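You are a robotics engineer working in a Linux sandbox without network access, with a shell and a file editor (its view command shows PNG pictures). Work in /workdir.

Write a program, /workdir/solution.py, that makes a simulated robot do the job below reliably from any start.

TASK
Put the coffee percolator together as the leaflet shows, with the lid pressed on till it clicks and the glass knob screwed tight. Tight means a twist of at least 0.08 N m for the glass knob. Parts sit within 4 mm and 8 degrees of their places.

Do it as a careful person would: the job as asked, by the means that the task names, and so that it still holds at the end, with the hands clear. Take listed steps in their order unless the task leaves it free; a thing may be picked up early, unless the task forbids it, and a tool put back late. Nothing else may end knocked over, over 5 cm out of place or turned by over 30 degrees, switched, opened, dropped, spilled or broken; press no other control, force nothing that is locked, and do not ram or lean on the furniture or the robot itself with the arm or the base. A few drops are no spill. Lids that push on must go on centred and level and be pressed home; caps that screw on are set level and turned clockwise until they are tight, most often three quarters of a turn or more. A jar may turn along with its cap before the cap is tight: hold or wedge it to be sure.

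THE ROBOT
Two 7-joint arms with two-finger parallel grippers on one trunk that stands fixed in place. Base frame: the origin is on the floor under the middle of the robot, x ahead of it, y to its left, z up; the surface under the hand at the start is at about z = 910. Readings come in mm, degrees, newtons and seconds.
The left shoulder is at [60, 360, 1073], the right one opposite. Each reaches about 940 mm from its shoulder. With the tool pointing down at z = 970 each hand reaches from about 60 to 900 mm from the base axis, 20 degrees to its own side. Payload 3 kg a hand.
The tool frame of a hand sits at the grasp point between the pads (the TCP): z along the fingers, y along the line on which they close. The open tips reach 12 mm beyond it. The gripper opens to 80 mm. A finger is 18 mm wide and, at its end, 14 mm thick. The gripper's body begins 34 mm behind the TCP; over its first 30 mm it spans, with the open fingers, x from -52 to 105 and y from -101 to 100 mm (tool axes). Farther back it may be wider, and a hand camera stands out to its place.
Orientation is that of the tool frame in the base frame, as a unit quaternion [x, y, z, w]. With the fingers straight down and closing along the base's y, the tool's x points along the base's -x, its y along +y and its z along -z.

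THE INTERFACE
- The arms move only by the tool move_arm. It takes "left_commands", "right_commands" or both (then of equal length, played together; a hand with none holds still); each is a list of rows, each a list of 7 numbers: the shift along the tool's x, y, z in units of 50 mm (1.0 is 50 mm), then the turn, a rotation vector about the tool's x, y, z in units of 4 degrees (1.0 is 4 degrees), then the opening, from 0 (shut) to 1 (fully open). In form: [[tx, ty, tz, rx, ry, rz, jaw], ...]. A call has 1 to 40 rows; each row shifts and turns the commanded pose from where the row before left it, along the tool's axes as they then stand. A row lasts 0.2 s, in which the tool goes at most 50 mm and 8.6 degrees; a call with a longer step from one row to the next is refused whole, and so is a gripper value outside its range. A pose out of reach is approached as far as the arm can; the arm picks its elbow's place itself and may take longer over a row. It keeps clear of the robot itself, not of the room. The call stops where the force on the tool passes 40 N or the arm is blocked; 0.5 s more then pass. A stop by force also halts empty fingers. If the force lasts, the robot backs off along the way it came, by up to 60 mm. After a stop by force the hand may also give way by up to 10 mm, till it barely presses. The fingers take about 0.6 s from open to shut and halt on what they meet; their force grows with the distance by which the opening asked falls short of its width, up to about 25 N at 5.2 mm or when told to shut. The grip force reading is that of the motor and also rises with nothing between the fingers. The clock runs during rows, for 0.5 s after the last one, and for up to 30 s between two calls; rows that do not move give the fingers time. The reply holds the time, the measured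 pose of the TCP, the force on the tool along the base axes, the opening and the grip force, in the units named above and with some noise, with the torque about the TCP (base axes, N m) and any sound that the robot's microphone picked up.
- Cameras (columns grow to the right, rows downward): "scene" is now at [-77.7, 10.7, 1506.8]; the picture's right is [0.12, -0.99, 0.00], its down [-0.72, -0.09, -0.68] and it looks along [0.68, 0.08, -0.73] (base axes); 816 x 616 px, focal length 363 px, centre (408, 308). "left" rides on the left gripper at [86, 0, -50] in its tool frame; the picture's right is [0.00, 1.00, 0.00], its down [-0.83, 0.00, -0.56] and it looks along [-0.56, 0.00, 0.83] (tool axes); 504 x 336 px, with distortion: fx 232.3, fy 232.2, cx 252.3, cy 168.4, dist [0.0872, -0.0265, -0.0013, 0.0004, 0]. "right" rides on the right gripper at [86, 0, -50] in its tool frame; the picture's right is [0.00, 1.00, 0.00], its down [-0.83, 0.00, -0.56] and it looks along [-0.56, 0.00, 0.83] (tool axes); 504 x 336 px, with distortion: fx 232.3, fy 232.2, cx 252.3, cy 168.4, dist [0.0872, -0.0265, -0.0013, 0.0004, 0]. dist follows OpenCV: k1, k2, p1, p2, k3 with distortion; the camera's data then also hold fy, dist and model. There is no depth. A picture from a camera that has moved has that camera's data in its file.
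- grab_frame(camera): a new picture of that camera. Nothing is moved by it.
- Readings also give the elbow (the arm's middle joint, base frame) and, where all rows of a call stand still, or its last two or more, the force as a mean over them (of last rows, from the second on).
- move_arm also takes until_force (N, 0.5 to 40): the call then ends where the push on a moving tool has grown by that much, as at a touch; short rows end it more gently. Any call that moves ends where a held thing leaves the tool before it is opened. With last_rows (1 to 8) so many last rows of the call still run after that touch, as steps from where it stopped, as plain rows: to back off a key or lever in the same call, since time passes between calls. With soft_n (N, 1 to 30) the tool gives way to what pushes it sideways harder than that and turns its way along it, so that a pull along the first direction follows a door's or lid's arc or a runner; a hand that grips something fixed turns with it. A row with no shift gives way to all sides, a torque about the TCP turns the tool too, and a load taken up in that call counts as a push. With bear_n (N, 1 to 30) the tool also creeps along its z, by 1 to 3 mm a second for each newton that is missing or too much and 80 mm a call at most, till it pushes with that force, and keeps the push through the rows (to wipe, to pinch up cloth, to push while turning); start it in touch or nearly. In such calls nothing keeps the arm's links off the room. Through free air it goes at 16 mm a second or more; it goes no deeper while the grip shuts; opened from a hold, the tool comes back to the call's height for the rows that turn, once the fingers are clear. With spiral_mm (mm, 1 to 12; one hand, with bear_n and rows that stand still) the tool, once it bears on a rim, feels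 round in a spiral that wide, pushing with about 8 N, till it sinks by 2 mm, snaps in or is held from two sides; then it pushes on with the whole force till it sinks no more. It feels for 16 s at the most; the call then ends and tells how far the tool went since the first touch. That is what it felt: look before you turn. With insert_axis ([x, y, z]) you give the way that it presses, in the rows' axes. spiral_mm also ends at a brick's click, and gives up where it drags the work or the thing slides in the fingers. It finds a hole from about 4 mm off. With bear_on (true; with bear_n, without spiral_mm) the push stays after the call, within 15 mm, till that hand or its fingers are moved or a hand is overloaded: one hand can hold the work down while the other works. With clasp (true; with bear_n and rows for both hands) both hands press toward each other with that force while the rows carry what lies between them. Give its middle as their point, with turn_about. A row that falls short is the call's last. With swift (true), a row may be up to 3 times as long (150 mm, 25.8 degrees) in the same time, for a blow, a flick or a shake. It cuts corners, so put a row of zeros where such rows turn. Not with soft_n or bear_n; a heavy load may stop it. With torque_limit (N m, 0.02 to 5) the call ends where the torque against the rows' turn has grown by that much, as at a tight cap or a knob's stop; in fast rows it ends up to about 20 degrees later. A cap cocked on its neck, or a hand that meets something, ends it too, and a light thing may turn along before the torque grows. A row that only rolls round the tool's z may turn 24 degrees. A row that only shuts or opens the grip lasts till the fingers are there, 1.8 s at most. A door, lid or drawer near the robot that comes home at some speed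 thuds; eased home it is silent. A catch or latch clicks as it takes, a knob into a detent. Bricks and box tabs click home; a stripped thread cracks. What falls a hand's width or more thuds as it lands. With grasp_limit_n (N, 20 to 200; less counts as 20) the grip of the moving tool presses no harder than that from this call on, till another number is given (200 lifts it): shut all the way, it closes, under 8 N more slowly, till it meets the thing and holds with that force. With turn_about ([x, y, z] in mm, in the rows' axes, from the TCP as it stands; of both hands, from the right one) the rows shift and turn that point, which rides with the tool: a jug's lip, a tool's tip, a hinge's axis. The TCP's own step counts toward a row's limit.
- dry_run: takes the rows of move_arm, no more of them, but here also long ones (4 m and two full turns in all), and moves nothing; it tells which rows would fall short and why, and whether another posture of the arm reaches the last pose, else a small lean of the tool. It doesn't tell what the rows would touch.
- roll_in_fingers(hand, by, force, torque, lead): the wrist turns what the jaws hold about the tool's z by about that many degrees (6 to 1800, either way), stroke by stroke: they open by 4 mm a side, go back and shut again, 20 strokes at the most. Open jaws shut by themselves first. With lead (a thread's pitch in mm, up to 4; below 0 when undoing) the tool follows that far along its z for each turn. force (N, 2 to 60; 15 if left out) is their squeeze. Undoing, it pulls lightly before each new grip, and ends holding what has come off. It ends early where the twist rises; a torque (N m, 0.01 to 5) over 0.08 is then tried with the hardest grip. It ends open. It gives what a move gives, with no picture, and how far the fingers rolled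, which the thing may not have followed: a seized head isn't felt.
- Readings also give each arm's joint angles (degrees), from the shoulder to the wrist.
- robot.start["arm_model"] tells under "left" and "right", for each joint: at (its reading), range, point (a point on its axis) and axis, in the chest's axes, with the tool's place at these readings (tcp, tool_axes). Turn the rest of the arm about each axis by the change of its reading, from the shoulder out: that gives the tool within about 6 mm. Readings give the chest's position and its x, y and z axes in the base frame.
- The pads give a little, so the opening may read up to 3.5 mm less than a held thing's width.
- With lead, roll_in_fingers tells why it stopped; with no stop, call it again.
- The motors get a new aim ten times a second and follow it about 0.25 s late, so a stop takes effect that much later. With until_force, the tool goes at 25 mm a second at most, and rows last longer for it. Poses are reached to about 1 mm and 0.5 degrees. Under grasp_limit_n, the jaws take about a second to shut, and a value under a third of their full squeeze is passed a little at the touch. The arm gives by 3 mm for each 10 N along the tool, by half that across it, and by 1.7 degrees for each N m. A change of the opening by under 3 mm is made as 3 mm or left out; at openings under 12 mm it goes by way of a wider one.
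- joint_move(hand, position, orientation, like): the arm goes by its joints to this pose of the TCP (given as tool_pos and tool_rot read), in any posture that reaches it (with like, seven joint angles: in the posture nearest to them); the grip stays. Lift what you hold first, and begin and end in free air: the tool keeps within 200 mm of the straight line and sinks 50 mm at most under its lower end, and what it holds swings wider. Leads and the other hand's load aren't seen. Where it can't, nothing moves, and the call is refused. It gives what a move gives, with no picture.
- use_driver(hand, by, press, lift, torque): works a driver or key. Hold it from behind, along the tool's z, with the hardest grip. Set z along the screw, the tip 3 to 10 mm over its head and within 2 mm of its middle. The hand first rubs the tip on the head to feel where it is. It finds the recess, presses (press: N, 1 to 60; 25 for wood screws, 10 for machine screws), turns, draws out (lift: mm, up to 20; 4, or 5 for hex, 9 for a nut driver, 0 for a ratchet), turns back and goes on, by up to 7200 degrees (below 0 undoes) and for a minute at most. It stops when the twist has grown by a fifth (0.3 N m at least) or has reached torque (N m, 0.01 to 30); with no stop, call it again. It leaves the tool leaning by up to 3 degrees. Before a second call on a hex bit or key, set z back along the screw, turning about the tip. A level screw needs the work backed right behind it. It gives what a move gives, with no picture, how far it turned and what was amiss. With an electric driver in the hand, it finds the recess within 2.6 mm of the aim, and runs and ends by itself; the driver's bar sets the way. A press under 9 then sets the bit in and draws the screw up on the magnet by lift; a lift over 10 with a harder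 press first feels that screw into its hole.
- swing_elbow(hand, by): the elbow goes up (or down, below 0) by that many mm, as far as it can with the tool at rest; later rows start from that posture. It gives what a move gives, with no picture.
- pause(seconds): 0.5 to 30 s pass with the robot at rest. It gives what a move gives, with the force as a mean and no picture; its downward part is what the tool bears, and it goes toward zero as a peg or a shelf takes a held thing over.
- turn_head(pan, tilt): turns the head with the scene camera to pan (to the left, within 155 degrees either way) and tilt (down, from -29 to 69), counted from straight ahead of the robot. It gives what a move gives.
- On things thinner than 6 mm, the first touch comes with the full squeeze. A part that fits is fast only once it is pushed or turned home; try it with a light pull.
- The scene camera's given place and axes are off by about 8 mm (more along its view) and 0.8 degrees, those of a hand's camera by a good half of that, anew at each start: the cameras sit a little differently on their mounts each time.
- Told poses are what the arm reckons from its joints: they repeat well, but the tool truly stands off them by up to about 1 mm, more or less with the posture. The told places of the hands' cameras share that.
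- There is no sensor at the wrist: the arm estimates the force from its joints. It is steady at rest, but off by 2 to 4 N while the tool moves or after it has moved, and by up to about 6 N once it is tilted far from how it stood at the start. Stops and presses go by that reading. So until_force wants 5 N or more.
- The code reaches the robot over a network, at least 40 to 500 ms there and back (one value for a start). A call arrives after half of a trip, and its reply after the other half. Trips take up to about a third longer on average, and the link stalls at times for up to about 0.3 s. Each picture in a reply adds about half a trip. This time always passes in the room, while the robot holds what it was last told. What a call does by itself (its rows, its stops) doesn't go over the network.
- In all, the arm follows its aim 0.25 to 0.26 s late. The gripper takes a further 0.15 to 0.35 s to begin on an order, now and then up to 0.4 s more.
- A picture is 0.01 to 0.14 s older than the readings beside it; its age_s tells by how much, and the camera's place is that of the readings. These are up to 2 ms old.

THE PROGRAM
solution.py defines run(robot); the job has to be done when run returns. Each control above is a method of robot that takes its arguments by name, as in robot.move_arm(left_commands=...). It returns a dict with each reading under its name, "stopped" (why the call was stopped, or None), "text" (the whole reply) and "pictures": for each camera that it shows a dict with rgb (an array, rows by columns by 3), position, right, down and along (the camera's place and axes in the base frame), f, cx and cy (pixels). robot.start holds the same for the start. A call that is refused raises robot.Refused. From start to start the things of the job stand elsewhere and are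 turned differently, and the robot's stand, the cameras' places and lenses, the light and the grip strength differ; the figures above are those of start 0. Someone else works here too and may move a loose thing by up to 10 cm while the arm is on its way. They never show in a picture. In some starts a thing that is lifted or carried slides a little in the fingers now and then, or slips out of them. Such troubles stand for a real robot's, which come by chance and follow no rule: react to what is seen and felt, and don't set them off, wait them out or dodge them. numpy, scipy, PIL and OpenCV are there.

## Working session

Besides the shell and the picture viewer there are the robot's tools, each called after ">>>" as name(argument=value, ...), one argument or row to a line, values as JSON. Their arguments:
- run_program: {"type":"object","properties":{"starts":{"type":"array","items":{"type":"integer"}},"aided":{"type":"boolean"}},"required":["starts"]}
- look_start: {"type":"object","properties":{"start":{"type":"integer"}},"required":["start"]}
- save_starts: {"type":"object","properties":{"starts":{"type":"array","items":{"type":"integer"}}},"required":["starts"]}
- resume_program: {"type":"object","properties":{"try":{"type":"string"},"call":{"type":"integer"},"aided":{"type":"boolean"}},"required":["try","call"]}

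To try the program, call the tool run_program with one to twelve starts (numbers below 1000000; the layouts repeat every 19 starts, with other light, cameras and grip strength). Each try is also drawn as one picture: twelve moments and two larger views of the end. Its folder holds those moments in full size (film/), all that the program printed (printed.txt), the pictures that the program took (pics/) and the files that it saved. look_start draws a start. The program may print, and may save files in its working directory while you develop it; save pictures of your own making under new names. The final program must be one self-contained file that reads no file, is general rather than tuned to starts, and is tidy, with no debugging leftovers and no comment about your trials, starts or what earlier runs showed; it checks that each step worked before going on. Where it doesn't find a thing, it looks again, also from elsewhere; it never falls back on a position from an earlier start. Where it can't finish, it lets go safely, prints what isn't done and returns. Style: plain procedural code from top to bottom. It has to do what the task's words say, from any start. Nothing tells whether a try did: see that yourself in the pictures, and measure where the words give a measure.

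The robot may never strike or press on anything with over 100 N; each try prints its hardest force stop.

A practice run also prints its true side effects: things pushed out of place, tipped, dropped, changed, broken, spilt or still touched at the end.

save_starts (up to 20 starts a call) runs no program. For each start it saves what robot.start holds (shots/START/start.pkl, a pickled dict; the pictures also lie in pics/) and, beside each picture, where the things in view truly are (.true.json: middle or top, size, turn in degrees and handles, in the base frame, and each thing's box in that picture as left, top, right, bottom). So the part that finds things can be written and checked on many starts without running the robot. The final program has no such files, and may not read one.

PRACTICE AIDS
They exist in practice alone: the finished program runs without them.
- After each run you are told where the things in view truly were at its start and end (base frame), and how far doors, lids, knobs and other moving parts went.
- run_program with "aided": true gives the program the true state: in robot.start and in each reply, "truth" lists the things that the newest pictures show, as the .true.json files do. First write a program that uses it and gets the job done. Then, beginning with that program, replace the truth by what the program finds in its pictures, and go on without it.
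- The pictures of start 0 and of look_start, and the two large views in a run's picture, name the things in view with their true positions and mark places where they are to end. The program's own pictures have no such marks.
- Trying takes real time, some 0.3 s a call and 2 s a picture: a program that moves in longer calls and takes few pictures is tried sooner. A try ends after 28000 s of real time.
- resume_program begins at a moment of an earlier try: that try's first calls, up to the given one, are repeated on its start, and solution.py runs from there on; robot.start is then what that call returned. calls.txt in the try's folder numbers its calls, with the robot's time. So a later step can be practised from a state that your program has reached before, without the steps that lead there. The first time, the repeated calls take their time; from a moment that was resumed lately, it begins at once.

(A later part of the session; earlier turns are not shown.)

```bash
cd /workdir && cat build_dev.sh build_final.sh && wc -l src/* && cat src/10_motion.py src/15_parts.py src/20_camera.py
```

```text
cd /workdir; cat src/[0-9]*.py dev/devlib.py > solution.py; python -m pyflakes solution.py 2>/dev/null; python -c "import ast;ast.parse(open('solution.py').read())"
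cd /workdir; cat src/[0-9]*.py | grep -v '#DEV$' > solution.py; python -m pyflakes solution.py 2>/dev/null; python -c "import ast;ast.parse(open('solution.py').read())"
  130 src/10_motion.py
   35 src/15_parts.py
  136 src/20_camera.py
  163 src/25_find.py
  132 src/30_room.py
  139 src/40_look.py
  223 src/50_job.py
  231 src/60_fit.py
 1189 total
import re

import cv2
import numpy as np
from scipy.optimize import least_squares
from scipy.spatial.transform import Rotation

COUNTER = 910.0
SIDE = {'left': 1, 'right': -1}
SHOULDER = {hand: np.array([60.0, 360.0 * side, 1073.0]) for hand, side in SIDE.items()}
CAMERA_IN_TOOL = np.array([86.0, 0.0, -50.0])
REACH = 697.0
UP = np.array([0.0, 0.0, 1.0])
ARM = {}


# ---------------------------------------------------------------- moving the arms

def tool_axes(yaw, tilt):
    """Fingers down, the camera looking toward yaw; tilt swings the fingers toward yaw."""
    return Rotation.from_euler('ZY', [yaw, -tilt], degrees=True).as_matrix() @ np.diag([-1.0, 1.0, -1.0])


def turn_between(first, second):
    return Rotation.from_matrix(first.T @ second).as_rotvec(degrees=True)


def heading(degrees):
    return np.array([np.cos(np.radians(degrees)), np.sin(np.radians(degrees)), 0.0])


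def bearing(origin, point):
    return np.degrees(np.arctan2(point[1] - origin[1], point[0] - origin[0]))


def wrapped(degrees):
    return (degrees + 180) % 360 - 180


def listen(reply):
    """The lid snaps as it latches and pops as it comes loose."""
    for sound in re.findall(r'snap|pop', ' '.join(re.findall(r'heard:.*', reply['text']))):
        ROOM['latched'] = sound == 'snap'


def take_readings(hand, reply, trust=1.0):
    """Note the readings and draw the reckoned commanded pose toward the measured one."""
    arm = ARM[hand]
    arm['at'] = np.array(reply[hand + '_tool_pos'], float)
    arm['axes'] = Rotation.from_quat(reply[hand + '_tool_rot']).as_matrix()
    arm['width'] = reply[hand + '_grip_width']
    arm['stopped'] = reply.get('stopped')
    listen(reply)
    slack = turn_between(arm['aim_axes'], arm['axes'])
    if np.linalg.norm(arm['at'] - arm['aim']) > 2.5 or np.linalg.norm(slack) > 2:
        trust = 1.0
    arm['aim'] = arm['aim'] + trust * (arm['at'] - arm['aim'])
    arm['aim_axes'] = arm['aim_axes'] @ Rotation.from_rotvec(trust * slack, degrees=True).as_matrix()
    middle = bearing(SHOULDER[hand], arm['at']) - 45 * SIDE[hand]
    arm['yaw'] = middle + wrapped(bearing((0, 0), arm['aim_axes'][:, 1]) - 90 - middle)
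    arm['tilt'] = np.degrees(np.arcsin(-arm['aim_axes'][2, 0]))


def stretch(hand, poses):
    """How far the wrist's centre is from the shoulder at poses of (x, y, z, yaw, tilt)."""
    poses = np.asarray(poses, float)
    yaw, tilt = np.radians(poses[..., 3]), np.radians(poses[..., 4])
    along = np.stack([np.cos(yaw) * np.sin(tilt), np.sin(yaw) * np.sin(tilt), -np.cos(tilt)], -1)
    back = SHOULDER[hand] - (poses[..., :3] - 207 * along)
    axial = (back * along).sum(-1)
    return np.hypot(axial, np.sqrt((back * back).sum(-1) - axial ** 2) - 88)


def within_reach(hand, poses):
    """The poses, drawn in toward the shoulder as far as the arm needs."""
    poses = np.array(poses, float)
    for _ in range(4):
        out = poses[..., :2] - SHOULDER[hand][:2]
        excess = np.maximum(stretch(hand, poses) - REACH - 5, 0)
        poses[..., :2] -= out * (excess / np.linalg.norm(out, axis=-1))[..., None]
    return poses


def pose_of(hand):
    return np.r_[ARM[hand]['aim'], ARM[hand]['yaw'], ARM[hand]['tilt']]


def raised(pose, by):
    return np.asarray(pose, float) + [0, 0, by, 0, 0]


def line_to(hand, start, goal, step):
    count = int(max(np.linalg.norm((goal - start)[:3]) / step, np.linalg.norm((goal - start)[3:]) / 6.5)) + 1
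    return within_reach(hand, np.linspace(start, goal, count + 1)[1:])


def move(robot, hand, *goals, step=38.0, **options):
    """Go through the goal poses in straight lines; tells whether the hand got to the last."""
    arm = ARM[hand]
    corners = [pose_of(hand)] + [np.asarray(goal, float) for goal in goals]
    poses = np.concatenate([line_to(hand, a, b, step) for a, b in zip(corners, corners[1:])])
    for first in range(0, len(poses), 39):
        rows = []
        for pose in poses[first:first + 39]:
            shift = (pose[:3] - arm['aim']) @ arm['aim_axes']
            shift /= max(1, np.linalg.norm(shift) / 49)
            turn = turn_between(arm['aim_axes'], tool_axes(*pose[3:]))
            turn /= max(1, np.linalg.norm(turn) / 8.5)
            rows.append([*(shift / 50), *(turn / 4), arm['jaw'] / 80])
            arm['aim'] = arm['aim'] + arm['aim_axes'] @ shift
            arm['aim_axes'] = arm['aim_axes'] @ Rotation.from_rotvec(turn, degrees=True).as_matrix()
        rows.append([0] * 6 + [arm['jaw'] / 80])
        reply = robot.move_arm(**{hand + '_commands': np.array(rows, float).tolist()}, **options)
        take_readings(hand, reply, 1.0 if reply['stopped'] else 0.25)
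        if reply['stopped'] or np.linalg.norm(arm['at'] - pose[:3]) > 4:
            return False
    return True


def set_jaws(robot, hand, opening):
    ARM[hand]['jaw'] = opening
    reply = robot.move_arm(**{hand + '_commands': [[0.0] * 6 + [opening / 80]] * 3})
    take_readings(hand, reply, 0.0)
    return ARM[hand]['width']


def wake_arms(robot):
    for hand in SIDE:
        ARM[hand] = dict(aim=np.zeros(3), aim_axes=np.eye(3), jaw=80.0, holds=None, fix=np.zeros(6))
        take_readings(hand, robot.start)


# ---------------------------------------------------------------- the percolator's parts (mm, heights from each foot)

# bulk: cylinders (radius, top) that hold the part; least: the lowest match at which a picture shows it;
# grip, opening, width: height of the grasp, the jaws' opening before it and in it;
# entry, let_go, seat: height of the foot where it meets the pot's parts, where it is let go and where it rests;
# view: height and angle from which the hand that holds it looks at the pot.
PARTS = {
    'pot': dict(bulk=[(54, 135)], least=0.14),
    'stem': dict(bulk=[(29, 10), (9, 132)], least=0.10, grip=120, opening=30, width=8.0,
                 entry=136, let_go=4, seat=4, view=(320, 11)),
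    'spring': dict(bulk=[(8, 16)], least=0.15, grip=14, opening=30, width=14.0,
                   entry=136, let_go=107, seat=54, view=(225, 16)),
    'basket': dict(bulk=[(36, 45)], least=0.14, grip=41, opening=25, width=14.3,
                   entry=136, let_go=79, seat=70, view=(225, 13)),
    'plate': dict(bulk=[(36, 4), (9, 16)], least=0.12, grip=17, opening=36, width=17.0,
                  entry=136, let_go=115, seat=115, view=(225, 15)),
    'lid': dict(bulk=[(51, 10), (35, 15), (17, 31)], least=0.09, grip=31, opening=54, width=32.3,
                entry=136, let_go=129, seat=129, view=(310, 12)),
    'knob': dict(bulk=[(17, 31)], least=0.10, grip=21, opening=54, width=32.8,
                 entry=161, let_go=157, seat=157, view=(240, 21)),
}
ORDER = ['stem', 'spring', 'basket', 'plate', 'lid', 'knob']
PLACE = {}
PARTS_IN = []
NOT_THERE = []
MISSED_GRASPS = []
ROOM = {'latched': False, 'surveys': 0}
CELL = 4.0
TALLEST = 270.0


class Unfinished(Exception):
    pass


# ---------------------------------------------------------------- the hand cameras

TCP_IN_CAMERA = np.array([0.0, 43.0, 89.7])
CIRCLE = np.array([heading(angle) for angle in np.arange(0, 360, 7.5)])
TONES = np.float32([[1 / 3, -1.6], [1 / 3, 0], [1 / 3, 1.6]])


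def camera_pose(view, fix=None):
    """Place and axes of a picture's camera, corrected for how it sits on its mount."""
    fix = ARM[view['hand']]['fix'] if fix is None else fix
    axes = view['axes']
    return view['position'] + axes @ fix[:3], axes @ Rotation.from_rotvec(fix[3:6], degrees=True).as_matrix()


def project(view, points):
    place, axes = camera_pose(view)
    local = (np.asarray(points) - place) @ axes
    x, y = (local[..., k] / np.maximum(local[..., 2], 1e-3) for k in (0, 1))
    k1, k2, p1, p2, k3 = view['dist']
    r2 = np.minimum(x * x + y * y, 2.0)
    gain = 1 + r2 * (k1 + r2 * (k2 + r2 * k3))
    u = view['f'] * (x * gain + 2 * p1 * x * y + p2 * (r2 + 2 * x * x)) + view['cx']
    v = view['fy'] * (y * gain + p1 * (r2 + 2 * y * y) + 2 * p2 * x * y) + view['cy']
    return np.clip(np.stack([u, v], -1), -2000, 2000).astype(np.float32)


def sight_lines(view, pixels):
    lens = np.array([[view['f'], 0, view['cx']], [0, view['fy'], view['cy']], [0, 0, 1]])
    flat = cv2.undistortPointsIter(np.reshape(pixels, (-1, 1, 2)).astype(float), lens, np.array(view['dist'], float),
                                   None, None, (3, 30, 1e-9))[:, 0]
    return np.c_[flat, np.ones(len(flat))]


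def sample(image, pixels):
    return cv2.remap(image, pixels, None, cv2.INTER_LINEAR)


def level_grid(box, z, cell):
    """Points of a level plane; box is (x from, x to, y from, y to)."""
    xs, ys = np.arange(box[0], box[1], cell), np.arange(box[2], box[3], cell)
    return np.stack(np.broadcast_arrays(xs[:, None], ys[None], z), -1)


def hull_mask(view, points, mask):
    cv2.fillConvexPoly(mask, cv2.convexHull(project(view, points).reshape(-1, 2).astype(np.int32)), 0)


def prepare(picture, hand):
    arm = ARM[hand]
    left, _, right = np.linalg.svd(np.array([picture['right'], picture['down'], picture['along']], float).T)
    view = dict(picture, hand=hand, axes=left @ right, position=arm['at'] - left @ right @ TCP_IN_CAMERA,
                cx=picture['cx'] - 0.4, cy=picture['cy'] - 0.4)
    view['log'] = np.log(picture['rgb'].astype(np.float32) + 12)
    tones = cv2.GaussianBlur(view['log'] @ TONES, (0, 0), 0.7)
    view['slopes'] = np.dstack(np.gradient(tones, axis=(1, 0)))
    tint = cv2.GaussianBlur(view['log'][..., 1:] - view['log'][..., :1], (0, 0), 1.2)
    tint -= np.median(tint, (0, 1))
    vivid = (np.abs(tint[..., 0]) > 0.38) | (tint[..., 1] < -0.6)
    view['dull'] = 1 - cv2.dilate(cv2.morphologyEx(np.float32(vivid), cv2.MORPH_OPEN, np.ones((3, 3))), np.ones((7, 7)))
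    view['clear'] = np.zeros(picture['rgb'].shape[:2], np.float32)
    view['clear'][3:-3, 3:-3] = 1
    for side in (1, -1):
        for outline in (((-1, 14), (16, 14), (-1, -14), (22, -14)), ((-1, -10), (20, 0), (10, -45), (42, -45))):
            corners = [(x, side * (arm['width'] / 2 + y), z) for x in (-11, 11) for y, z in outline]
            hull_mask(view, arm['at'] + np.array(corners) @ arm['axes'].T, view['clear'])
    for radius, top in PARTS[arm['holds']]['bulk'] if arm['holds'] in ORDER else ():
        foot = arm['at'] + arm['axes'] @ arm['part']
        hull_mask(view, foot + (radius + 2) * CIRCLE + np.array([-4, top])[:, None, None] * UP, view['clear'])
    return view


def counter_texture(view, grid, cell):
    """The picture laid on a level grid with its shading taken out, and where it is usable."""
    pixels = project(view, grid)
    grey = cv2.remap(view['log'].mean(2), pixels, None, cv2.INTER_CUBIC, borderMode=cv2.BORDER_REPLICATE)
    away = grid - camera_pose(view)[0]
    usable = (sample(view['clear'], pixels) > 0.99) & (np.hypot(away[..., 0], away[..., 1]) < -1.2 * away[..., 2])
    return cv2.GaussianBlur(grey, (0, 0), 0.7) - cv2.GaussianBlur(grey, (0, 0), 4 / cell), usable


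def match_patches(views, box, z, cell, reach):
    """Pairs of sight lines that meet on the same patch of the counter's pattern."""
    half = 12
    grid = level_grid(box, z, cell)
    layers = [counter_texture(view, grid, cell) for view in views]
    whole = [cv2.erode(usable.astype(np.uint8), np.ones((2 * half + 1,) * 2)) > 0 for _, usable in layers]
    edge = half + reach
    pairs = []
    for a in range(len(views)):
        for b in range(a):
            found = []
            for i, j in np.argwhere((whole[a] & whole[b])[edge:-edge:16, edge:-edge:16]) * 16 + edge:
                fit = cv2.matchTemplate(layers[b][0][i - edge:i + edge + 1, j - edge:j + edge + 1],
                                        layers[a][0][i - half:i + half + 1, j - half:j + half + 1],
                                        cv2.TM_CCOEFF_NORMED)
                k, m = np.unravel_index(fit.argmax(), fit.shape)
                if fit[k, m] < 0.6 or not 0 < k < 2 * reach or not 0 < m < 2 * reach:
                    continue
                after, before = fit[[k + 1, k], [m, m + 1]], fit[[k - 1, k], [m, m - 1]]
                bend = 2 * fit[k, m] - after - before
                if bend.min() > 0.04:
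                    shift = np.array([k, m]) - reach + 0.5 * (after - before) / bend
                    found.append([grid[i, j], grid[i, j] + np.r_[shift * cell, 0]])
            if len(found) > 3:
                found = np.array(found)
                pairs.append([(views[n], sight_lines(views[n], project(views[n], found[:, k])))
                              for k, n in enumerate((a, b))])
    return pairs


def on_level(view, lines, z, fix=None):
    place, axes = camera_pose(view, fix)
    lines = lines @ axes.T
    return place + lines * ((z - place[2]) / lines[:, 2])[:, None]


def calibrate(views, box, z=COUNTER):
    """Find how both cameras sit on their mounts and the counter's height; returns height and misfit."""
    for cell, reach, scales in ((2.0, 18, (5, 1.5, 0.5)), (1.5, 4, (0.4,)), (1.2, 3, (0.3,))):
        pairs = []
        for hand in SIDE:
            pairs += match_patches([view for view in views if view['hand'] == hand], box, z, cell, reach)

        def gaps(values):
            fix = dict(zip(SIDE, (values[:6], values[6:12])))
            ends = [[on_level(view, lines, values[12], fix[view['hand']]) for view, lines in pair] for pair in pairs]
            return np.concatenate([(a - b)[:, :2].ravel() for a, b in ends]
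                                  + [values[:12] / np.tile([20, 20, 20, 2, 2, 2], 2), (values[12:] - COUNTER) / 10])

        values = np.r_[ARM['left']['fix'], ARM['right']['fix'], z]
        for scale in scales:
            values = least_squares(gaps, values, loss='cauchy', f_scale=scale).x
        ARM['left']['fix'], ARM['right']['fix'], z = values[:6], values[6:12], values[12]
    return z, np.median(np.abs(gaps(values))), len(gaps(values))
```

```bash
cd /workdir && cat src/25_find.py src/30_room.py
```

```text
# ---------------------------------------------------------------- finding the parts in pictures

RINGS = {
    'pot': [(45.6, 135, 1), (49.1, 134.3, 0.6)],
    'stem': [(29, 5, 1)],
    'basket': [(32.5, 44.5, 1), (36, 44.5, 0.7), (4.7, 42, 0.4), (7.4, 42, 0.3)],
    'plate': [(35.9, 3.3, 1), (4.9, 16.3, 0.5)],
    'lid': [(50.5, 10.3, 1), (12.3, 30, 0.5), (16.5, 31.5, 0.2)],
    'tip': [(2.5, 136, 1)],
}
HULLS = {
    'knob': [(11.5, 0), (16.2, 8.5), (16.2, 21.5), (13.7, 26.3), (6, 30.5)],
    'spring': [(7, 0.7), (7, 15.3)],
}
HANDLE = [(60, 116), (68, 116), (76, 115), (84, 110), (88, 100), (88, 88), (88, 76), (88, 64), (86, 52)]
FINE = 1.5


def laid_flat(view, box, z):
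    """The picture's log colours on a level grid, where they are usable, and where they are dull as steel or glass."""
    grid = level_grid(box, z, FINE)
    pixels = project(view, grid)
    away = grid - camera_pose(view)[0]
    usable = (sample(view['clear'], pixels) > 0.99) & (np.hypot(away[..., 0], away[..., 1]) < -1.5 * away[..., 2])
    usable = cv2.erode(usable.astype(np.float32), np.ones((5, 5)))
    return sample(view['log'], pixels), usable, usable * sample(view['dull'], pixels)


def unhidden(view, name):
    """The view without the stretches that the other parts cover."""
    clear = view['clear'].copy()
    for x, y, radius, top in columns(skip=[name, ARM[view['hand']]['holds']]):
        hull_mask(view, [x, y, 0] + radius * CIRCLE + np.array([ROOM['z'], top])[:, None, None] * UP, clear)
    return dict(view, clear=clear)


def polar_kernel(reach):
    steps = FINE * np.arange(-int(reach / FINE), int(reach / FINE) + 1)
    return np.hypot(steps[:, None], steps[None]), np.arctan2(steps[None], steps[:, None])


def spread(image, kernel, total=None):
    return cv2.filter2D(image, -1, kernel / (total or kernel.sum()), borderType=cv2.BORDER_CONSTANT)


def ring_scores(view, name, box, z):
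    """For each place of the foot: how well edges follow the part's circles, and how much of them is in view."""
    score = seen = 0
    for radius, height, weight in RINGS[name]:
        flat, usable, dull = laid_flat(view, box, z + height)
        tones = cv2.GaussianBlur(flat @ TONES, (0, 0), 0.7)
        down, across = np.gradient(tones, axis=(0, 1))
        strength = dull / ((down ** 2 + across ** 2).sum(2) + 0.02 ** 2)
        out, angle = polar_kernel(radius + 4)
        ring = np.exp(-0.5 * (out - radius) ** 2)
        total = ring.sum() * sum(w for _, _, w in RINGS[name]) / weight
        score += spread((down ** 2 - across ** 2).sum(2) * strength, ring * np.cos(2 * angle), total)
        score += spread(2 * (down * across).sum(2) * strength, ring * np.sin(2 * angle), total)
        seen += spread(usable, ring, total)
    return score, seen


def blob_contrast(layer, radius, around):
    """By how much a disc stands above all that lies round it."""
    out, angle = polar_kernel(around[1])
    ring = (out > around[0]) & (out < around[1])
    sides = [spread(layer, ring * (np.cos(angle - side) > 0.85)) for side in np.radians(range(0, 360, 45))]
    return spread(layer, 1.0 * (out < radius)) - np.sort(sides, 0)[-2:].mean(0)


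def blob_scores(view, name, box, z):
    """The same for the knob, by its green tint, and for the spring, by its dark bore and its glinting coils."""
    flat, usable, dull = laid_flat(unhidden(view, name), box, z + (15 if name == 'knob' else 9))
    disc = 1.0 * (polar_kernel(30)[0] < (22 if name == 'knob' else 11))
    seen = 1.0 * (spread(usable, disc) > 0.97)
    if name == 'knob':
        cues = [blob_contrast(flat @ np.float32([-1, 0.7, 0.3]), 14, (22, 28)) / 0.16]
    else:
        grey = flat.mean(2)
        ground = cv2.medianBlur(np.uint8(grey * 45), 25) / np.float32(45)
        slope = np.hypot(*np.gradient(cv2.GaussianBlur(grey, (0, 0), 0.6)))
        cues = [cv2.dilate(blob_contrast(-grey, 3.5, (8, 13)), np.ones((3, 3))) / 0.6,
                blob_contrast(np.minimum(np.abs(grey - ground), 0.5), 7, (14, 24)) / 0.25,
                blob_contrast(np.minimum(slope, 0.2), 7, (14, 24)) / 0.08]
    return np.clip(cues, 0, 1).mean(0) * seen * (spread(dull, disc) > 0.85), seen


def scan(views, name, box, z):
    """Places of a level grid and how much the part seems to stand at each, from 0 to about 1."""
    score, seen = 0, 0
    for view in views:
        fit, part = (ring_scores if name in RINGS else blob_scores)(view, name, box, z)
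        score, seen = score + fit, seen + part
    return level_grid(box, z, FINE), score / np.maximum(seen, 0.7 + 0.15 * len(views))


def outline(view, name, foot, axes=np.eye(3)):
    """Points on a part's edges, counted from its foot, with their normals in the picture and their weights."""
    if name in RINGS:
        loops = np.array([radius * CIRCLE + height * UP for radius, height, _ in RINGS[name]]) @ axes.T
        weights = [weight for _, _, weight in RINGS[name]]
    else:
        points = np.vstack([radius * CIRCLE + height * UP for radius, height in HULLS[name]]) @ axes.T
        pixels = project(view, foot + points)
        hull = cv2.convexHull(pixels, returnPoints=False).ravel()
        hull = np.r_[hull, hull[0]]
        way = np.r_[0, np.cumsum(np.linalg.norm(np.diff(pixels[hull], axis=0), axis=1))]
        steps = np.linspace(0, way[-1], len(CIRCLE), endpoint=False)
        loops, weights = np.array([np.interp(steps, way, points[hull, k]) for k in range(3)]).T[None], [1]
    pixels = project(view, foot + loops)
    normals = (np.roll(pixels, 1, 1) - np.roll(pixels, -1, 1))[..., ::-1] * [1, -1]
    normals /= np.linalg.norm(normals, axis=-1, keepdims=True) + 1e-6
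    return loops.reshape(-1, 3), normals.reshape(-1, 2), np.repeat(weights, len(CIRCLE)) / sum(weights) / len(CIRCLE)


def edge_match(view, feet, points, normals, weights):
    """How well the picture's edges follow an outline set at each of these places."""
    pixels = project(view, feet[:, None] + points)
    slopes = sample(view['slopes'], pixels).reshape(pixels.shape + (2,))
    across = np.linalg.norm(np.einsum('knit,ni->knt', slopes, normals), axis=-1)
    along = np.linalg.norm(np.einsum('knit,ni->knt', slopes, normals[:, ::-1] * [1, -1]), axis=-1)
    seen = sample(view['clear'], pixels) * weights
    return ((across / (across + 0.12) - along / (along + 0.12)) * seen).sum(1) / np.maximum(seen.sum(1), 0.7)


def refine(view, name, foot, reach=4.0):
    """The place near this one where the part fits the picture best, and how well it fits."""
    for span, step in ((reach, 0.5), (0.5, 0.125)):
        feet = foot + level_grid((-span, span + 0.01) * 2, 0, step).reshape(-1, 3)
        match = edge_match(view, feet, *outline(view, name, foot))
        foot = feet[match.argmax()]
    return foot, match.max()


def peaks(grid, score, count):
    """The best places, well apart from each other, with their scores."""
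    found, score = [], score.copy()
    for _ in range(count):
        best = np.unravel_index(score.argmax(), score.shape)
        found.append((grid[best], score[best]))
        score[np.linalg.norm(grid - grid[best], axis=-1) < 18] = -1
    return found


def handle_bearing(views, pot):
    """The direction of the pot's black handle."""
    angles = np.arange(0, 360, 2)
    ways = np.array([heading(angle) for angle in angles])
    path = np.array([pot + out * ways + height * UP for out, height in HANDLE])
    score = seen = 0
    for view in views:
        clear = view['clear'].copy()
        hull_mask(view, pot + 54 * CIRCLE + np.array([0, 138])[:, None, None] * UP, clear)
        pixels = project(view, path)
        grey, shown = sample(view['log'].mean(2), pixels), sample(clear, pixels) > 0.99
        sides = np.minimum(*[np.roll(np.where(shown, grey, 9), by, 1) for by in (-8, 8)])
        shown &= sides < 9
        score, seen = score + (np.clip((sides - grey) / 0.7, -0.3, 1) * shown).sum(0), seen + shown.sum(0)
    score = score / np.maximum(seen, 3 + len(views))
    score = np.mean([np.roll(score, by) for by in range(-2, 3)], 0)
    return angles[score.argmax()]


# ---------------------------------------------------------------- free room over the counter

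def front_edge(views):
    """The x at which the bright counter begins."""
    grid = level_grid((300, 800, -250, 250), COUNTER, 4.0)
    steps = 0
    for view in views:
        pixels = project(view, grid)
        grey, clear = sample(view['log'], pixels).mean(2), sample(view['clear'], pixels)
        steps = steps + (np.clip(grey[4:] - grey[:-4], -0.5, 0.5) * clear[4:] * clear[:-4]).sum(1)
    return grid[2 + np.argmax(steps), 0, 0]


def map_counter(views):
    """Map the other things: where views agree on the counter's pattern, it is bare and their sight lines are free."""
    box, z = ROOM['box'], ROOM['z']
    grid = level_grid(box, z, 2.0)
    layers = []
    for view in views:
        texture, usable = counter_texture(view, grid, 2.0)
        texture = np.clip(texture, -0.06, 0.06)
        layers.append((texture / (np.sqrt(cv2.GaussianBlur(texture ** 2, (0, 0), 3)) + 1e-4), usable))
    votes = np.zeros((len(views),) + grid.shape[:2], np.uint8)
    for a in range(len(views)):
        for b in range(a):
            if np.linalg.norm(views[a]['position'] - views[b]['position']) > 60:
                alike = cv2.GaussianBlur(layers[a][0] * layers[b][0], (0, 0), 3) > 0.55
                votes[[a, b]] += alike & layers[a][1] & layers[b][1]
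    grid = level_grid(box, z, CELL)
    height, confirmed = np.full(grid.shape[:2], 100, np.float32), 0
    for view, agreed in zip(views, votes):
        bare = cv2.morphologyEx((agreed >= 2).astype(np.uint8), cv2.MORPH_OPEN, np.ones((7, 7)))
        confirmed = confirmed + bare[::2, ::2]
        place = camera_pose(view)[0]
        for level in range(0, 100, 8):
            below = place[:2] + (grid[..., :2] - place[:2]) * (place[2] - z) / (place[2] - z - level)
            cells = ((below - [box[0], box[2]]) / 2.0).astype(np.float32)
            free = cv2.remap(bare, cells[..., 1], cells[..., 0], cv2.INTER_NEAREST) > 0
            height[free] = np.minimum(height[free], level)
    taken = (confirmed < 2) & (grid[..., 0] > ROOM['edge'] + 20) & (gaps_to(grid, columns()) > 18)
    taken = cv2.morphologyEx(taken.astype(np.uint8), cv2.MORPH_OPEN, np.ones((4, 4)))
    tall = cv2.morphologyEx(cv2.morphologyEx(taken, cv2.MORPH_CLOSE, np.ones((6, 6))), cv2.MORPH_OPEN, np.ones((25, 25)))
    tall &= cv2.dilate((height > 90).astype(np.uint8), np.ones((21, 21)))
    ROOM['to_any'] = CELL * cv2.distanceTransform(1 - taken, cv2.DIST_L2, 5)
    ROOM['to_tall'] = CELL * cv2.distanceTransform(1 - tall, cv2.DIST_L2, 5)
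    ROOM['low'] = cv2.GaussianBlur(cv2.dilate(height * taken, np.ones((5, 5))), (0, 0), 1.5)


def look_up(layer, points):
    box, layer = ROOM['box'], ROOM[layer]
    i = np.clip(np.rint((points[..., 0] - box[0]) / CELL), 0, layer.shape[0] - 1).astype(int)
    j = np.clip(np.rint((points[..., 1] - box[2]) / CELL), 0, layer.shape[1] - 1).astype(int)
    return layer[i, j]


def pot_columns(at):
    stands = [(0, 54, 135), (68, 11, 124), (88, 11, 124), (-68, 13, 100), (-88, 13, 130)]
    stands += [(0, radius, PARTS[name]['seat'] + top) for name in PARTS_IN[4:] for radius, top in PARTS[name]['bulk']]
    return [(*(at + out * heading(ROOM['handle']))[:2], radius, at[2] + top) for out, radius, top in stands]


def columns(skip=()):
    """The parts as upright cylinders (x, y, radius, z of the top)."""
    found = []
    for name, at in PLACE.items():
        if name == 'pot' and name not in skip:
            found += pot_columns(at)
        elif name not in skip:
            found += [(*at[:2], radius, at[2] + top) for radius, top in PARTS[name]['bulk']]
    return found


def hand_points(hand, poses, opening, holds=None):
    """Points on the underside of the hand, the wrist and what the hand holds, for each pose."""
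    ring = np.array([heading(angle) for angle in range(0, 360, 30)])
    points = [(x, side * (opening / 2 + y), z) for x in (-9, 9) for side in (1, -1)
              for y, z in ((0, 12), (14, 12), (16, -8), (26, -28))]
    points += [(x, y, -34) for x in (-27, 0, 27) for y in np.linspace(-101, 101, 13)]
    points += [(x, y, z) for y in (-16, 16) for x, z in ((-52, -38), (-52, -75), (55, -55), (80, -40), (110, -50))]
    points += [(x, side * 95, -115) for x in (-30, 30) for side in (1, -1)]
    points = np.vstack([points, 46 * ring - 100 * UP, 60 * ring - 160 * UP])
    poses = np.atleast_2d(poses)
    axes = Rotation.from_euler('ZY', poses[:, 3:] * [1, -1], degrees=True).as_matrix() * [-1, 1, -1]
    parts = [poses[:, None, :3] + points @ axes.transpose(0, 2, 1)]
    along = axes[:, :, 2]
    wrist = poses[:, :3] - 207 * along
    inward = SHOULDER[hand] - wrist
    offset = inward - along * (inward * along).sum(1, keepdims=True)
    joint = wrist + 88 * offset / np.linalg.norm(offset, axis=1, keepdims=True)
    inward *= [1, 1, 0] / np.linalg.norm(inward[:, :2], axis=1, keepdims=True)
    parts.append((0.7 * joint + 0.3 * wrist + 74 * along)[:, None] + 40 * ring @ axes.transpose(0, 2, 1))
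    for back in (0, 60, 120):
        parts.append((joint + back * inward + (0.2 * back - 60) * UP)[:, None] + 55 * ring)
    if holds:
        drop = PARTS[holds].get('grip', 135) + 3
        parts.append(poses[:, None, :3] + PARTS[holds]['bulk'][0][0] * ring - drop * UP)
    return np.concatenate(parts, 1)


def gaps_to(points, cylinders):
    gap = np.full(points.shape[:-1], 200.0)
    for x, y, radius, top in cylinders:
        aside = np.hypot(points[..., 0] - x, points[..., 1] - y) - radius
        gap = np.minimum(gap, np.hypot(np.maximum(aside, 0), np.maximum(points[..., 2] - top, 0)))
    return gap


def gap_cost(gap):
    return 30 * np.exp(-gap / 10) + 300 * (gap < 6)


def crowding(points, cylinders):
    """Cost of each set of points for coming near the parts, tall things and low clutter."""
    above = points[..., 2] - ROOM['z']
    to_tall = np.hypot(look_up('to_tall', points), np.maximum(above - TALLEST, 0))
    sunk = np.maximum(look_up('low', points) - above, 0)
    return gap_cost(gaps_to(points, cylinders).min(-1)) + gap_cost(to_tall.min(-1) - 4) + 0.15 * sunk.max(-1) \
        + 0.01 * sunk.sum(-1)


def travel(robot, hand, goal):
    """Up, across at a height that clears everything, and down to the goal."""
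    arm, start, goal = ARM[hand], pose_of(hand), np.asarray(goal, float)
    cylinders = columns(skip=[arm['holds']])
    for z in np.arange(max(start[2], goal[2]), 1340, 15):
        corners = raised(start, z - start[2]), raised(goal, z - goal[2])
        points = hand_points(hand, line_to(hand, *corners, 15.0), arm['jaw'], arm['holds'])
        if crowding(points, cylinders).max() < 5:
            break
    return move(robot, hand, *corners, goal)
```

```bash
cd /workdir && cat src/40_look.py src/50_job.py
```

```text
# ---------------------------------------------------------------- looking round

def other(hand):
    return 'left' if hand == 'right' else 'right'


def nearer_hand(point):
    return min(SIDE, key=lambda hand: np.linalg.norm(point - SHOULDER[hand]))


def park(robot, hand):
    goal = np.array([340, 470 * SIDE[hand], 1260, 0, 0])
    if np.linalg.norm(ARM[hand]['at'] - goal[:3]) > 20:
        move(robot, hand, raised(pose_of(hand), max(0, 1225 - ARM[hand]['at'][2])), goal)


def look(robot, hand):
    reply = robot.grab_frame(camera=hand)
    listen(reply)
    return prepare(reply['pictures'][hand], hand)


def viewing_pose(point, yaw, tilt, z, angle):
    """The pose at height z whose camera sees the point at this angle from the fingers' direction."""
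    axes = tool_axes(yaw, tilt)
    line = axes @ [-np.sin(np.radians(angle)), 0, np.cos(np.radians(angle))]
    start = point - axes @ CAMERA_IN_TOOL
    return np.r_[start + line * (z - start[2]) / line[2], yaw, tilt]


def survey(robot):
    """Pictures of the counter from above, by both hands and from all sides; each survey stands a little elsewhere."""
    views = []
    middle = 40 + (0, -45, 45)[ROOM['surveys'] % 3]
    ROOM['surveys'] += 1
    for hand in SIDE:
        park(robot, hand)
    for hand, side in SIDE.items():
        set_jaws(robot, hand, 80)
        move(robot, hand, (580, middle + 130 * side, 1220, -90 * side, -15))
        views.append(look(robot, hand))
        edge = ROOM.setdefault('edge', front_edge(views))
        for x, y, yaw, tilt in ((150, 400, -100, -20), (280, 400, -180, -25), (290, 150, -195, -35),
                                (130, 130, -185, -10), (90, 260, -10, 5), (130, 330, 80, -15)):
            move(robot, hand, (edge + x, middle + y * side, 1220, yaw * side, tilt))
            views.append(look(robot, hand))
        park(robot, hand)
    ROOM['box'] = (edge - 60, edge + 500, -620, 720)
    return views


def shape_of(name):
    """What to look for and the height of its foot: a pot that has its lid on is told by the lid."""
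    return ('lid', PARTS['lid']['seat']) if name == 'pot' and 'lid' in PARTS_IN else (name, 0)


def candidates(views, name, box, count):
    """The likeliest places of a part on the counter, with their scores."""
    shape, height = shape_of(name)
    grid, score = scan(views, shape, box, ROOM['z'] + height)
    grid[..., 2] = ROOM['z']
    depth = grid[..., 0] - ROOM['edge']
    score *= (depth > 0) * np.clip((450 - depth) / 120, 0.3, 1)
    for neighbour, at in PLACE.items():
        if neighbour != name and all(arm['holds'] != neighbour for arm in ARM.values()):
            apart = PARTS[neighbour]['bulk'][0][0] + PARTS[name]['bulk'][0][0] / 2
            score *= np.linalg.norm(grid - at, axis=-1) > apart - 4
    for missing, at in NOT_THERE if len(views) > 1 else ():
        score *= 1 - 0.35 * (missing == name) * (np.linalg.norm(grid - at, axis=-1) < 12)
    return peaks(grid, score, count)


def find_parts(views):
    """Note the likeliest place of each part that is still on the counter and map what else is there."""
    PLACE.clear()
    scores = {}
    for name in ('pot', 'lid', 'basket', 'plate', 'stem', 'knob', 'spring'):
        if name not in PARTS_IN:
            box = (ROOM['edge'] - 60, ROOM['edge'] + 460, -560, 640)
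            at, scores[name] = candidates(views, name, box, 1)[0]
            PLACE[name] = at
        if name == 'pot':
            ROOM['handle'], ROOM['handle_seen_at'] = handle_bearing(views, at), at
    map_counter(views)
    log('found', ROOM['handle'], {n: (PLACE[n][:2].round().tolist(), round(float(scores[n]), 2)) for n in PLACE})  #DEV
    return scores


def find_handle(robot):
    """Look at the pot from three sides for the direction of its handle."""
    pot = PLACE['pot']
    hand = nearer_hand(pot)
    park(robot, other(hand))
    set_jaws(robot, hand, 80)
    views = []
    for turn in (-170, 70, -50):
        yaw = bearing(SHOULDER[hand], pot) + turn * SIDE[hand]
        travel(robot, hand, viewing_pose(pot + 100 * UP, yaw, 0, 1220, 26))
        views.append(look(robot, hand))
    ROOM['handle'], ROOM['handle_seen_at'] = handle_bearing(views, pot), pot
    log('handle', ROOM['handle'])  #DEV


def spot(view, name):
    """Find a part in one near picture, where it was or moved from there; tells whether it shows."""
    before = PLACE[name]
    shape, height = shape_of(name)
    best = PARTS[shape]['least'], None
    for at, score in candidates([view], name, before[[0, 0, 1, 1]] + [-170, 170, -170, 170], 4):
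        foot, fit = refine(view, shape, at + height * UP, 7.0)
        match = score * fit * (1.6 if np.linalg.norm((foot - before)[:2]) < 6 else 1)
        if match > best[0]:
            best = match, foot - height * UP
    log('spot', name, round(best[0], 2), best[1], off(name, best[1]))  #DEV
    if best[1] is not None:
        PLACE[name] = best[1]
    return best[1] is not None


def search(robot, hand, name):
    """Look for a part that is not where it was: from higher up, then all over the counter."""
    yaw = bearing(SHOULDER[hand], PLACE[name]) - 90 * SIDE[hand]
    travel(robot, hand, viewing_pose(PLACE[name], yaw, 0, 1220, 24))
    if spot(look(robot, hand), name):
        return
    NOT_THERE.append((name, PLACE[name]))
    for _ in range(2):
        if find_parts(survey(robot))[name] > 0.35:
            return
    raise Unfinished(f'the {name} is nowhere to be seen standing on the counter')


def stem_tip(view):
    """The point of the counter under the stem's tip, or None if no tip shows near the pot's middle."""
    foot, fit = refine(view, 'tip', PLACE['pot'], 9.0)
    log('tip', round(fit, 2), (foot - PLACE['pot']).round(1), off('stem', foot))  #DEV
    return foot if fit > 0.2 else None


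# ---------------------------------------------------------------- choosing how to take a part

def grip_height(name, tilt):
    """A tilted finger reaches lower with its corner, so it grips a little higher."""
    tilt = np.radians(np.abs(tilt))
    return PARTS[name]['grip'] + 12 * np.cos(tilt) + 9 * np.sin(tilt) - 12


def round_poses(hand, point, tilts):
    """Poses at a point for every turn that the wrist can take and these tilts."""
    turns = bearing(SHOULDER[hand], point) + SIDE[hand] * np.arange(-195, 100, 15)
    return np.array([[*point, yaw, tilt] for tilt in tilts for yaw in turns])


def reaches_pot(hand, name, pot, tilts):
    tilts = np.atleast_1d(tilts)
    poses = np.tile([*pot, bearing(SHOULDER[hand], pot) + 180, 0], (len(tilts), 1))
    poses[:, 2] += PARTS[name]['entry'] + PARTS[name]['grip'] + 14
    poses[:, 4] = tilts
    return (stretch(hand, poses) < REACH - 4) & (tilts >= -25)


def miss_cost(hand, poses):
    """Cost of poses for being like one that came to nothing."""
    return sum(60 * (np.abs(poses - pose) < [12, 12, 12, 40, 15]).all(1) for by, pose in MISSED_GRASPS if by == hand)


def grasps(name, at):
    """Per hand: the poses that take a part standing here, their points and their cost apart from the pot."""
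    found = {}
    for hand in SIDE:
        poses = round_poses(hand, at, (0, -12, -24, -36))
        poses[:, 2] += grip_height(name, poses[:, 4])
        poses = poses[np.maximum(stretch(hand, poses), stretch(hand, raised(poses, 45))) < REACH + 3]
        if len(poses):
            points = hand_points(hand, poses, PARTS[name]['opening'])
            turn = np.abs(poses[:, 3] - bearing(SHOULDER[hand], at) + 60 * SIDE[hand])
            cost = crowding(points, columns(skip=[name, 'pot'])) + 0.5 * np.abs(poses[:, 4]) + 0.01 * turn
            found[hand] = poses, points, cost + 0.01 * stretch(hand, poses) + miss_cost(hand, poses)
    return found


def best_grasp(name, found, pot):
    """(cost, hand, pose, whether that hand can go on to the pot with this tilt)."""
    best = 1000.0, None, None, False
    for hand, (poses, points, cost) in found.items():
        direct = reaches_pot(hand, name, pot, poses[:, 4])
        cost = cost + gap_cost(gaps_to(points, pot_columns(pot)).min(-1)) + 45 * ~direct
        k = cost.argmin()
        if cost[k] < best[0]:
            best = cost[k], hand, poses[k], direct[k]
    return best


def free_spots(name, radius):
    """Places on the bare counter with room for a part of this radius."""
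    edge = ROOM['edge']
    spots = level_grid((edge + radius + 8, edge + 270 - radius, -400, 500), ROOM['z'], 15.0).reshape(-1, 3)
    room = np.minimum(look_up('to_any', spots), gaps_to(spots, columns(skip=[name])))
    return spots[room > radius + 12]


def overreach(pot):
    """Cost of a place of the pot for the hand that has to work upright on top of it."""
    excess = stretch(nearer_hand(pot), [*(pot + 200 * UP), 0, 0]) - REACH
    return 600 * (excess > 0) + max(excess + 30, 0)


# ---------------------------------------------------------------- taking, carrying and setting down

def holding(hand):
    return ARM[hand]['holds'] and abs(ARM[hand]['width'] - PARTS[ARM[hand]['holds']]['width']) < 3


def let_go(robot, hand, opening, rise=70):
    set_jaws(robot, hand, opening)
    ARM[hand]['holds'] = None
    move(robot, hand, raised(pose_of(hand), rise), step=20.0)


def come_over(robot, hand, name, pose, heights):
    """Come down over a part, looking at it at each height; the corrected pose, or None if that is off."""
    for height in heights:
        before = PLACE[name]
        if not travel(robot, hand, raised(pose, height)) and ARM[hand]['stopped']:
            MISSED_GRASPS.append((hand, pose))
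            move(robot, hand, raised(pose_of(hand), 60))
            return None
        if not spot(look(robot, hand), name):
            search(robot, hand, name)
            return None
        if np.linalg.norm(PLACE[name] - before) > 10:
            return None
        pose = pose + np.r_[PLACE[name] - before, 0, 0]
    return pose


def close_in(robot, hand, pose):
    """Lower the open fingers the last stretch and shut them; tells whether they got there."""
    if move(robot, hand, raised(pose, 30)) and move(robot, hand, pose, step=5.0, until_force=8):
        set_jaws(robot, hand, 0)
        return True
    return False


def pick(robot, name):
    """Take a part and lift it; gives the hand and whether it reaches the pot with it, or None."""
    cost, hand, pose, direct = best_grasp(name, grasps(name, PLACE[name]), PLACE['pot'])
    log('grasp', name, round(cost), hand, pose, direct)  #DEV
    if cost > 300:
        raise Unfinished(f'no hand gets at the {name}')
    park(robot, other(hand))
    set_jaws(robot, hand, PARTS[name]['opening'])
    pose = come_over(robot, hand, name, pose, (150, 55))
    if pose is None:
        return None
    arm = ARM[hand]
    if close_in(robot, hand, pose):
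        arm.update(holds=name, upright=arm['tilt'], part=(PLACE[name] - arm['at']) @ arm['axes'] * [1, 0, 1])
        if holding(hand):
            move(robot, hand, raised(pose, 25), step=10.0)
            return hand, direct
    MISSED_GRASPS.append((hand, pose))
    let_go(robot, hand, PARTS[name]['opening'])
    return None


def carrying_pose(hand, foot, yaw):
    """The pose that brings the held part upright with its foot at this point."""
    arm = ARM[hand]
    return np.r_[foot - tool_axes(yaw, arm['upright']) @ arm['part'], yaw, arm['upright']]


def set_aside(robot, hand):
    """Set the held part down where a hand can best take it to the pot."""
    name = ARM[hand]['holds']
    best = 1000.0, None, None
    for at in free_spots(name, PARTS[name]['bulk'][0][0])[::5]:
        poses = np.array([carrying_pose(hand, at, pose[3]) for pose in round_poses(hand, at, [0])])
        poses = poses[stretch(hand, raised(poses, 45)) < REACH]
        if len(poses):
            cost = crowding(hand_points(hand, poses, PARTS[name]['opening']), columns(skip=[name]))
            onward = best_grasp(name, grasps(name, at), PLACE['pot'])
            total = cost.min() + onward[0] + 100 * (not onward[3]) + 0.02 * np.linalg.norm(at - PLACE[name])
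            if total < best[0]:
                best = total, at, poses[cost.argmin()]
    _, at, pose = best
    if at is None:
        raise Unfinished(f'there is no room to set the {name} down')
    travel(robot, hand, raised(pose, 25))
    if holding(hand):
        move(robot, hand, raised(pose, -3), step=3.0, until_force=6)
        PLACE[name] = at
    let_go(robot, hand, PARTS[name]['opening'])


def rim_grasp(to):
    """(cost, hand, pose) of the best pinch of the pot's rim for taking it to this place."""
    pot = PLACE['pot']
    best = 1000.0, None, None
    for hand in SIDE:
        for side in (90, -90):
            poses = round_poses(hand, pot + 135 * UP, [0])
            poses[:, :3] += 49 * np.array([heading(yaw + side) for yaw in poses[:, 3]])
            cost = 1000.0 * (np.abs(wrapped(2 * (poses[:, 3] + side - ROOM['handle']))) < 50) + miss_cost(hand, poses)
            for ends in (poses, poses + np.r_[to - pot, 0, 0]):
                turn = np.abs(ends[:, 3] - bearing(SHOULDER[hand], ends[0]) + 45 * SIDE[hand])
                cost += crowding(hand_points(hand, ends, 24), columns(skip=['pot']))
                cost += 1000 * ((stretch(hand, raised(ends, 25)) > REACH + 3) | (turn > 152))
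                cost += 0.005 * stretch(hand, ends)
            if cost.min() < best[0]:
                best = cost.min(), hand, poses[cost.argmin()]
    return best


def way_is_free(start, end):
    """Whether the pot, its handle and its spout pass everything on the straight way."""
    way = np.linspace(start, end, 12)
    cylinders = columns(skip=['pot'])
    gaps = [gaps_to(way, cylinders) - 54, look_up('to_any', way) - 56, look_up('to_tall', way) - 110]
    gaps += [gaps_to(way + out * heading(ROOM['handle']) + 35 * UP, cylinders) - 18 for out in (-80, 80)]
    return all(gap.min() >= min(gap[0] - 3, 8) for gap in gaps)


def better_pot_place(names):
    """Where to move the pot if no hand reaches over it upright or it bars the way to a part; else None."""
    pot = PLACE['pot']
    found = {name: grasps(name, PLACE[name]) for name in names}

    def trouble(at):
        costs = [best_grasp(name, found[name], at)[0] for name in names] + [overreach(at)]
        urgent = len(costs) if names[0] == 'lid' else 1
        return sum(costs[:urgent]) + np.minimum(costs[urgent:], 170).sum()

    best = trouble(pot) - 120, None
    for at in free_spots('pot', 54):
        if np.linalg.norm(at - pot) < 220 and way_is_free(pot, at):
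            cost = trouble(at) + 0.1 * np.linalg.norm(at - pot)
            if cost < best[0]:
                best = min(best, (cost + rim_grasp(at)[0], at), key=lambda option: option[0])
    log('room', round(trouble(pot)), round(best[0]), best[1])  #DEV
    return best[1]


def move_pot(robot, to):
    """Pinch the pot's rim and set it down at this place."""
    _, hand, pose = rim_grasp(to)
    park(robot, other(hand))
    set_jaws(robot, hand, 24)
    pose = come_over(robot, hand, 'pot', pose, (150, 60))
    if pose is None:
        return
    shift = np.r_[to - PLACE['pot'], 0, 0]
    if close_in(robot, hand, pose) and 0.5 < ARM[hand]['width'] < 8:
        move(robot, hand, raised(pose, 6), raised(pose + shift, 6), raised(pose + shift, 1), step=10.0)
        PLACE['pot'] = PLACE['pot'] + (ARM[hand]['at'] - pose[:3]) * [1, 1, 0]
    else:
        MISSED_GRASPS.append((hand, pose))
    let_go(robot, hand, 24, 110)
    if not spot(look(robot, hand), 'pot'):
        search(robot, hand, 'pot')
```

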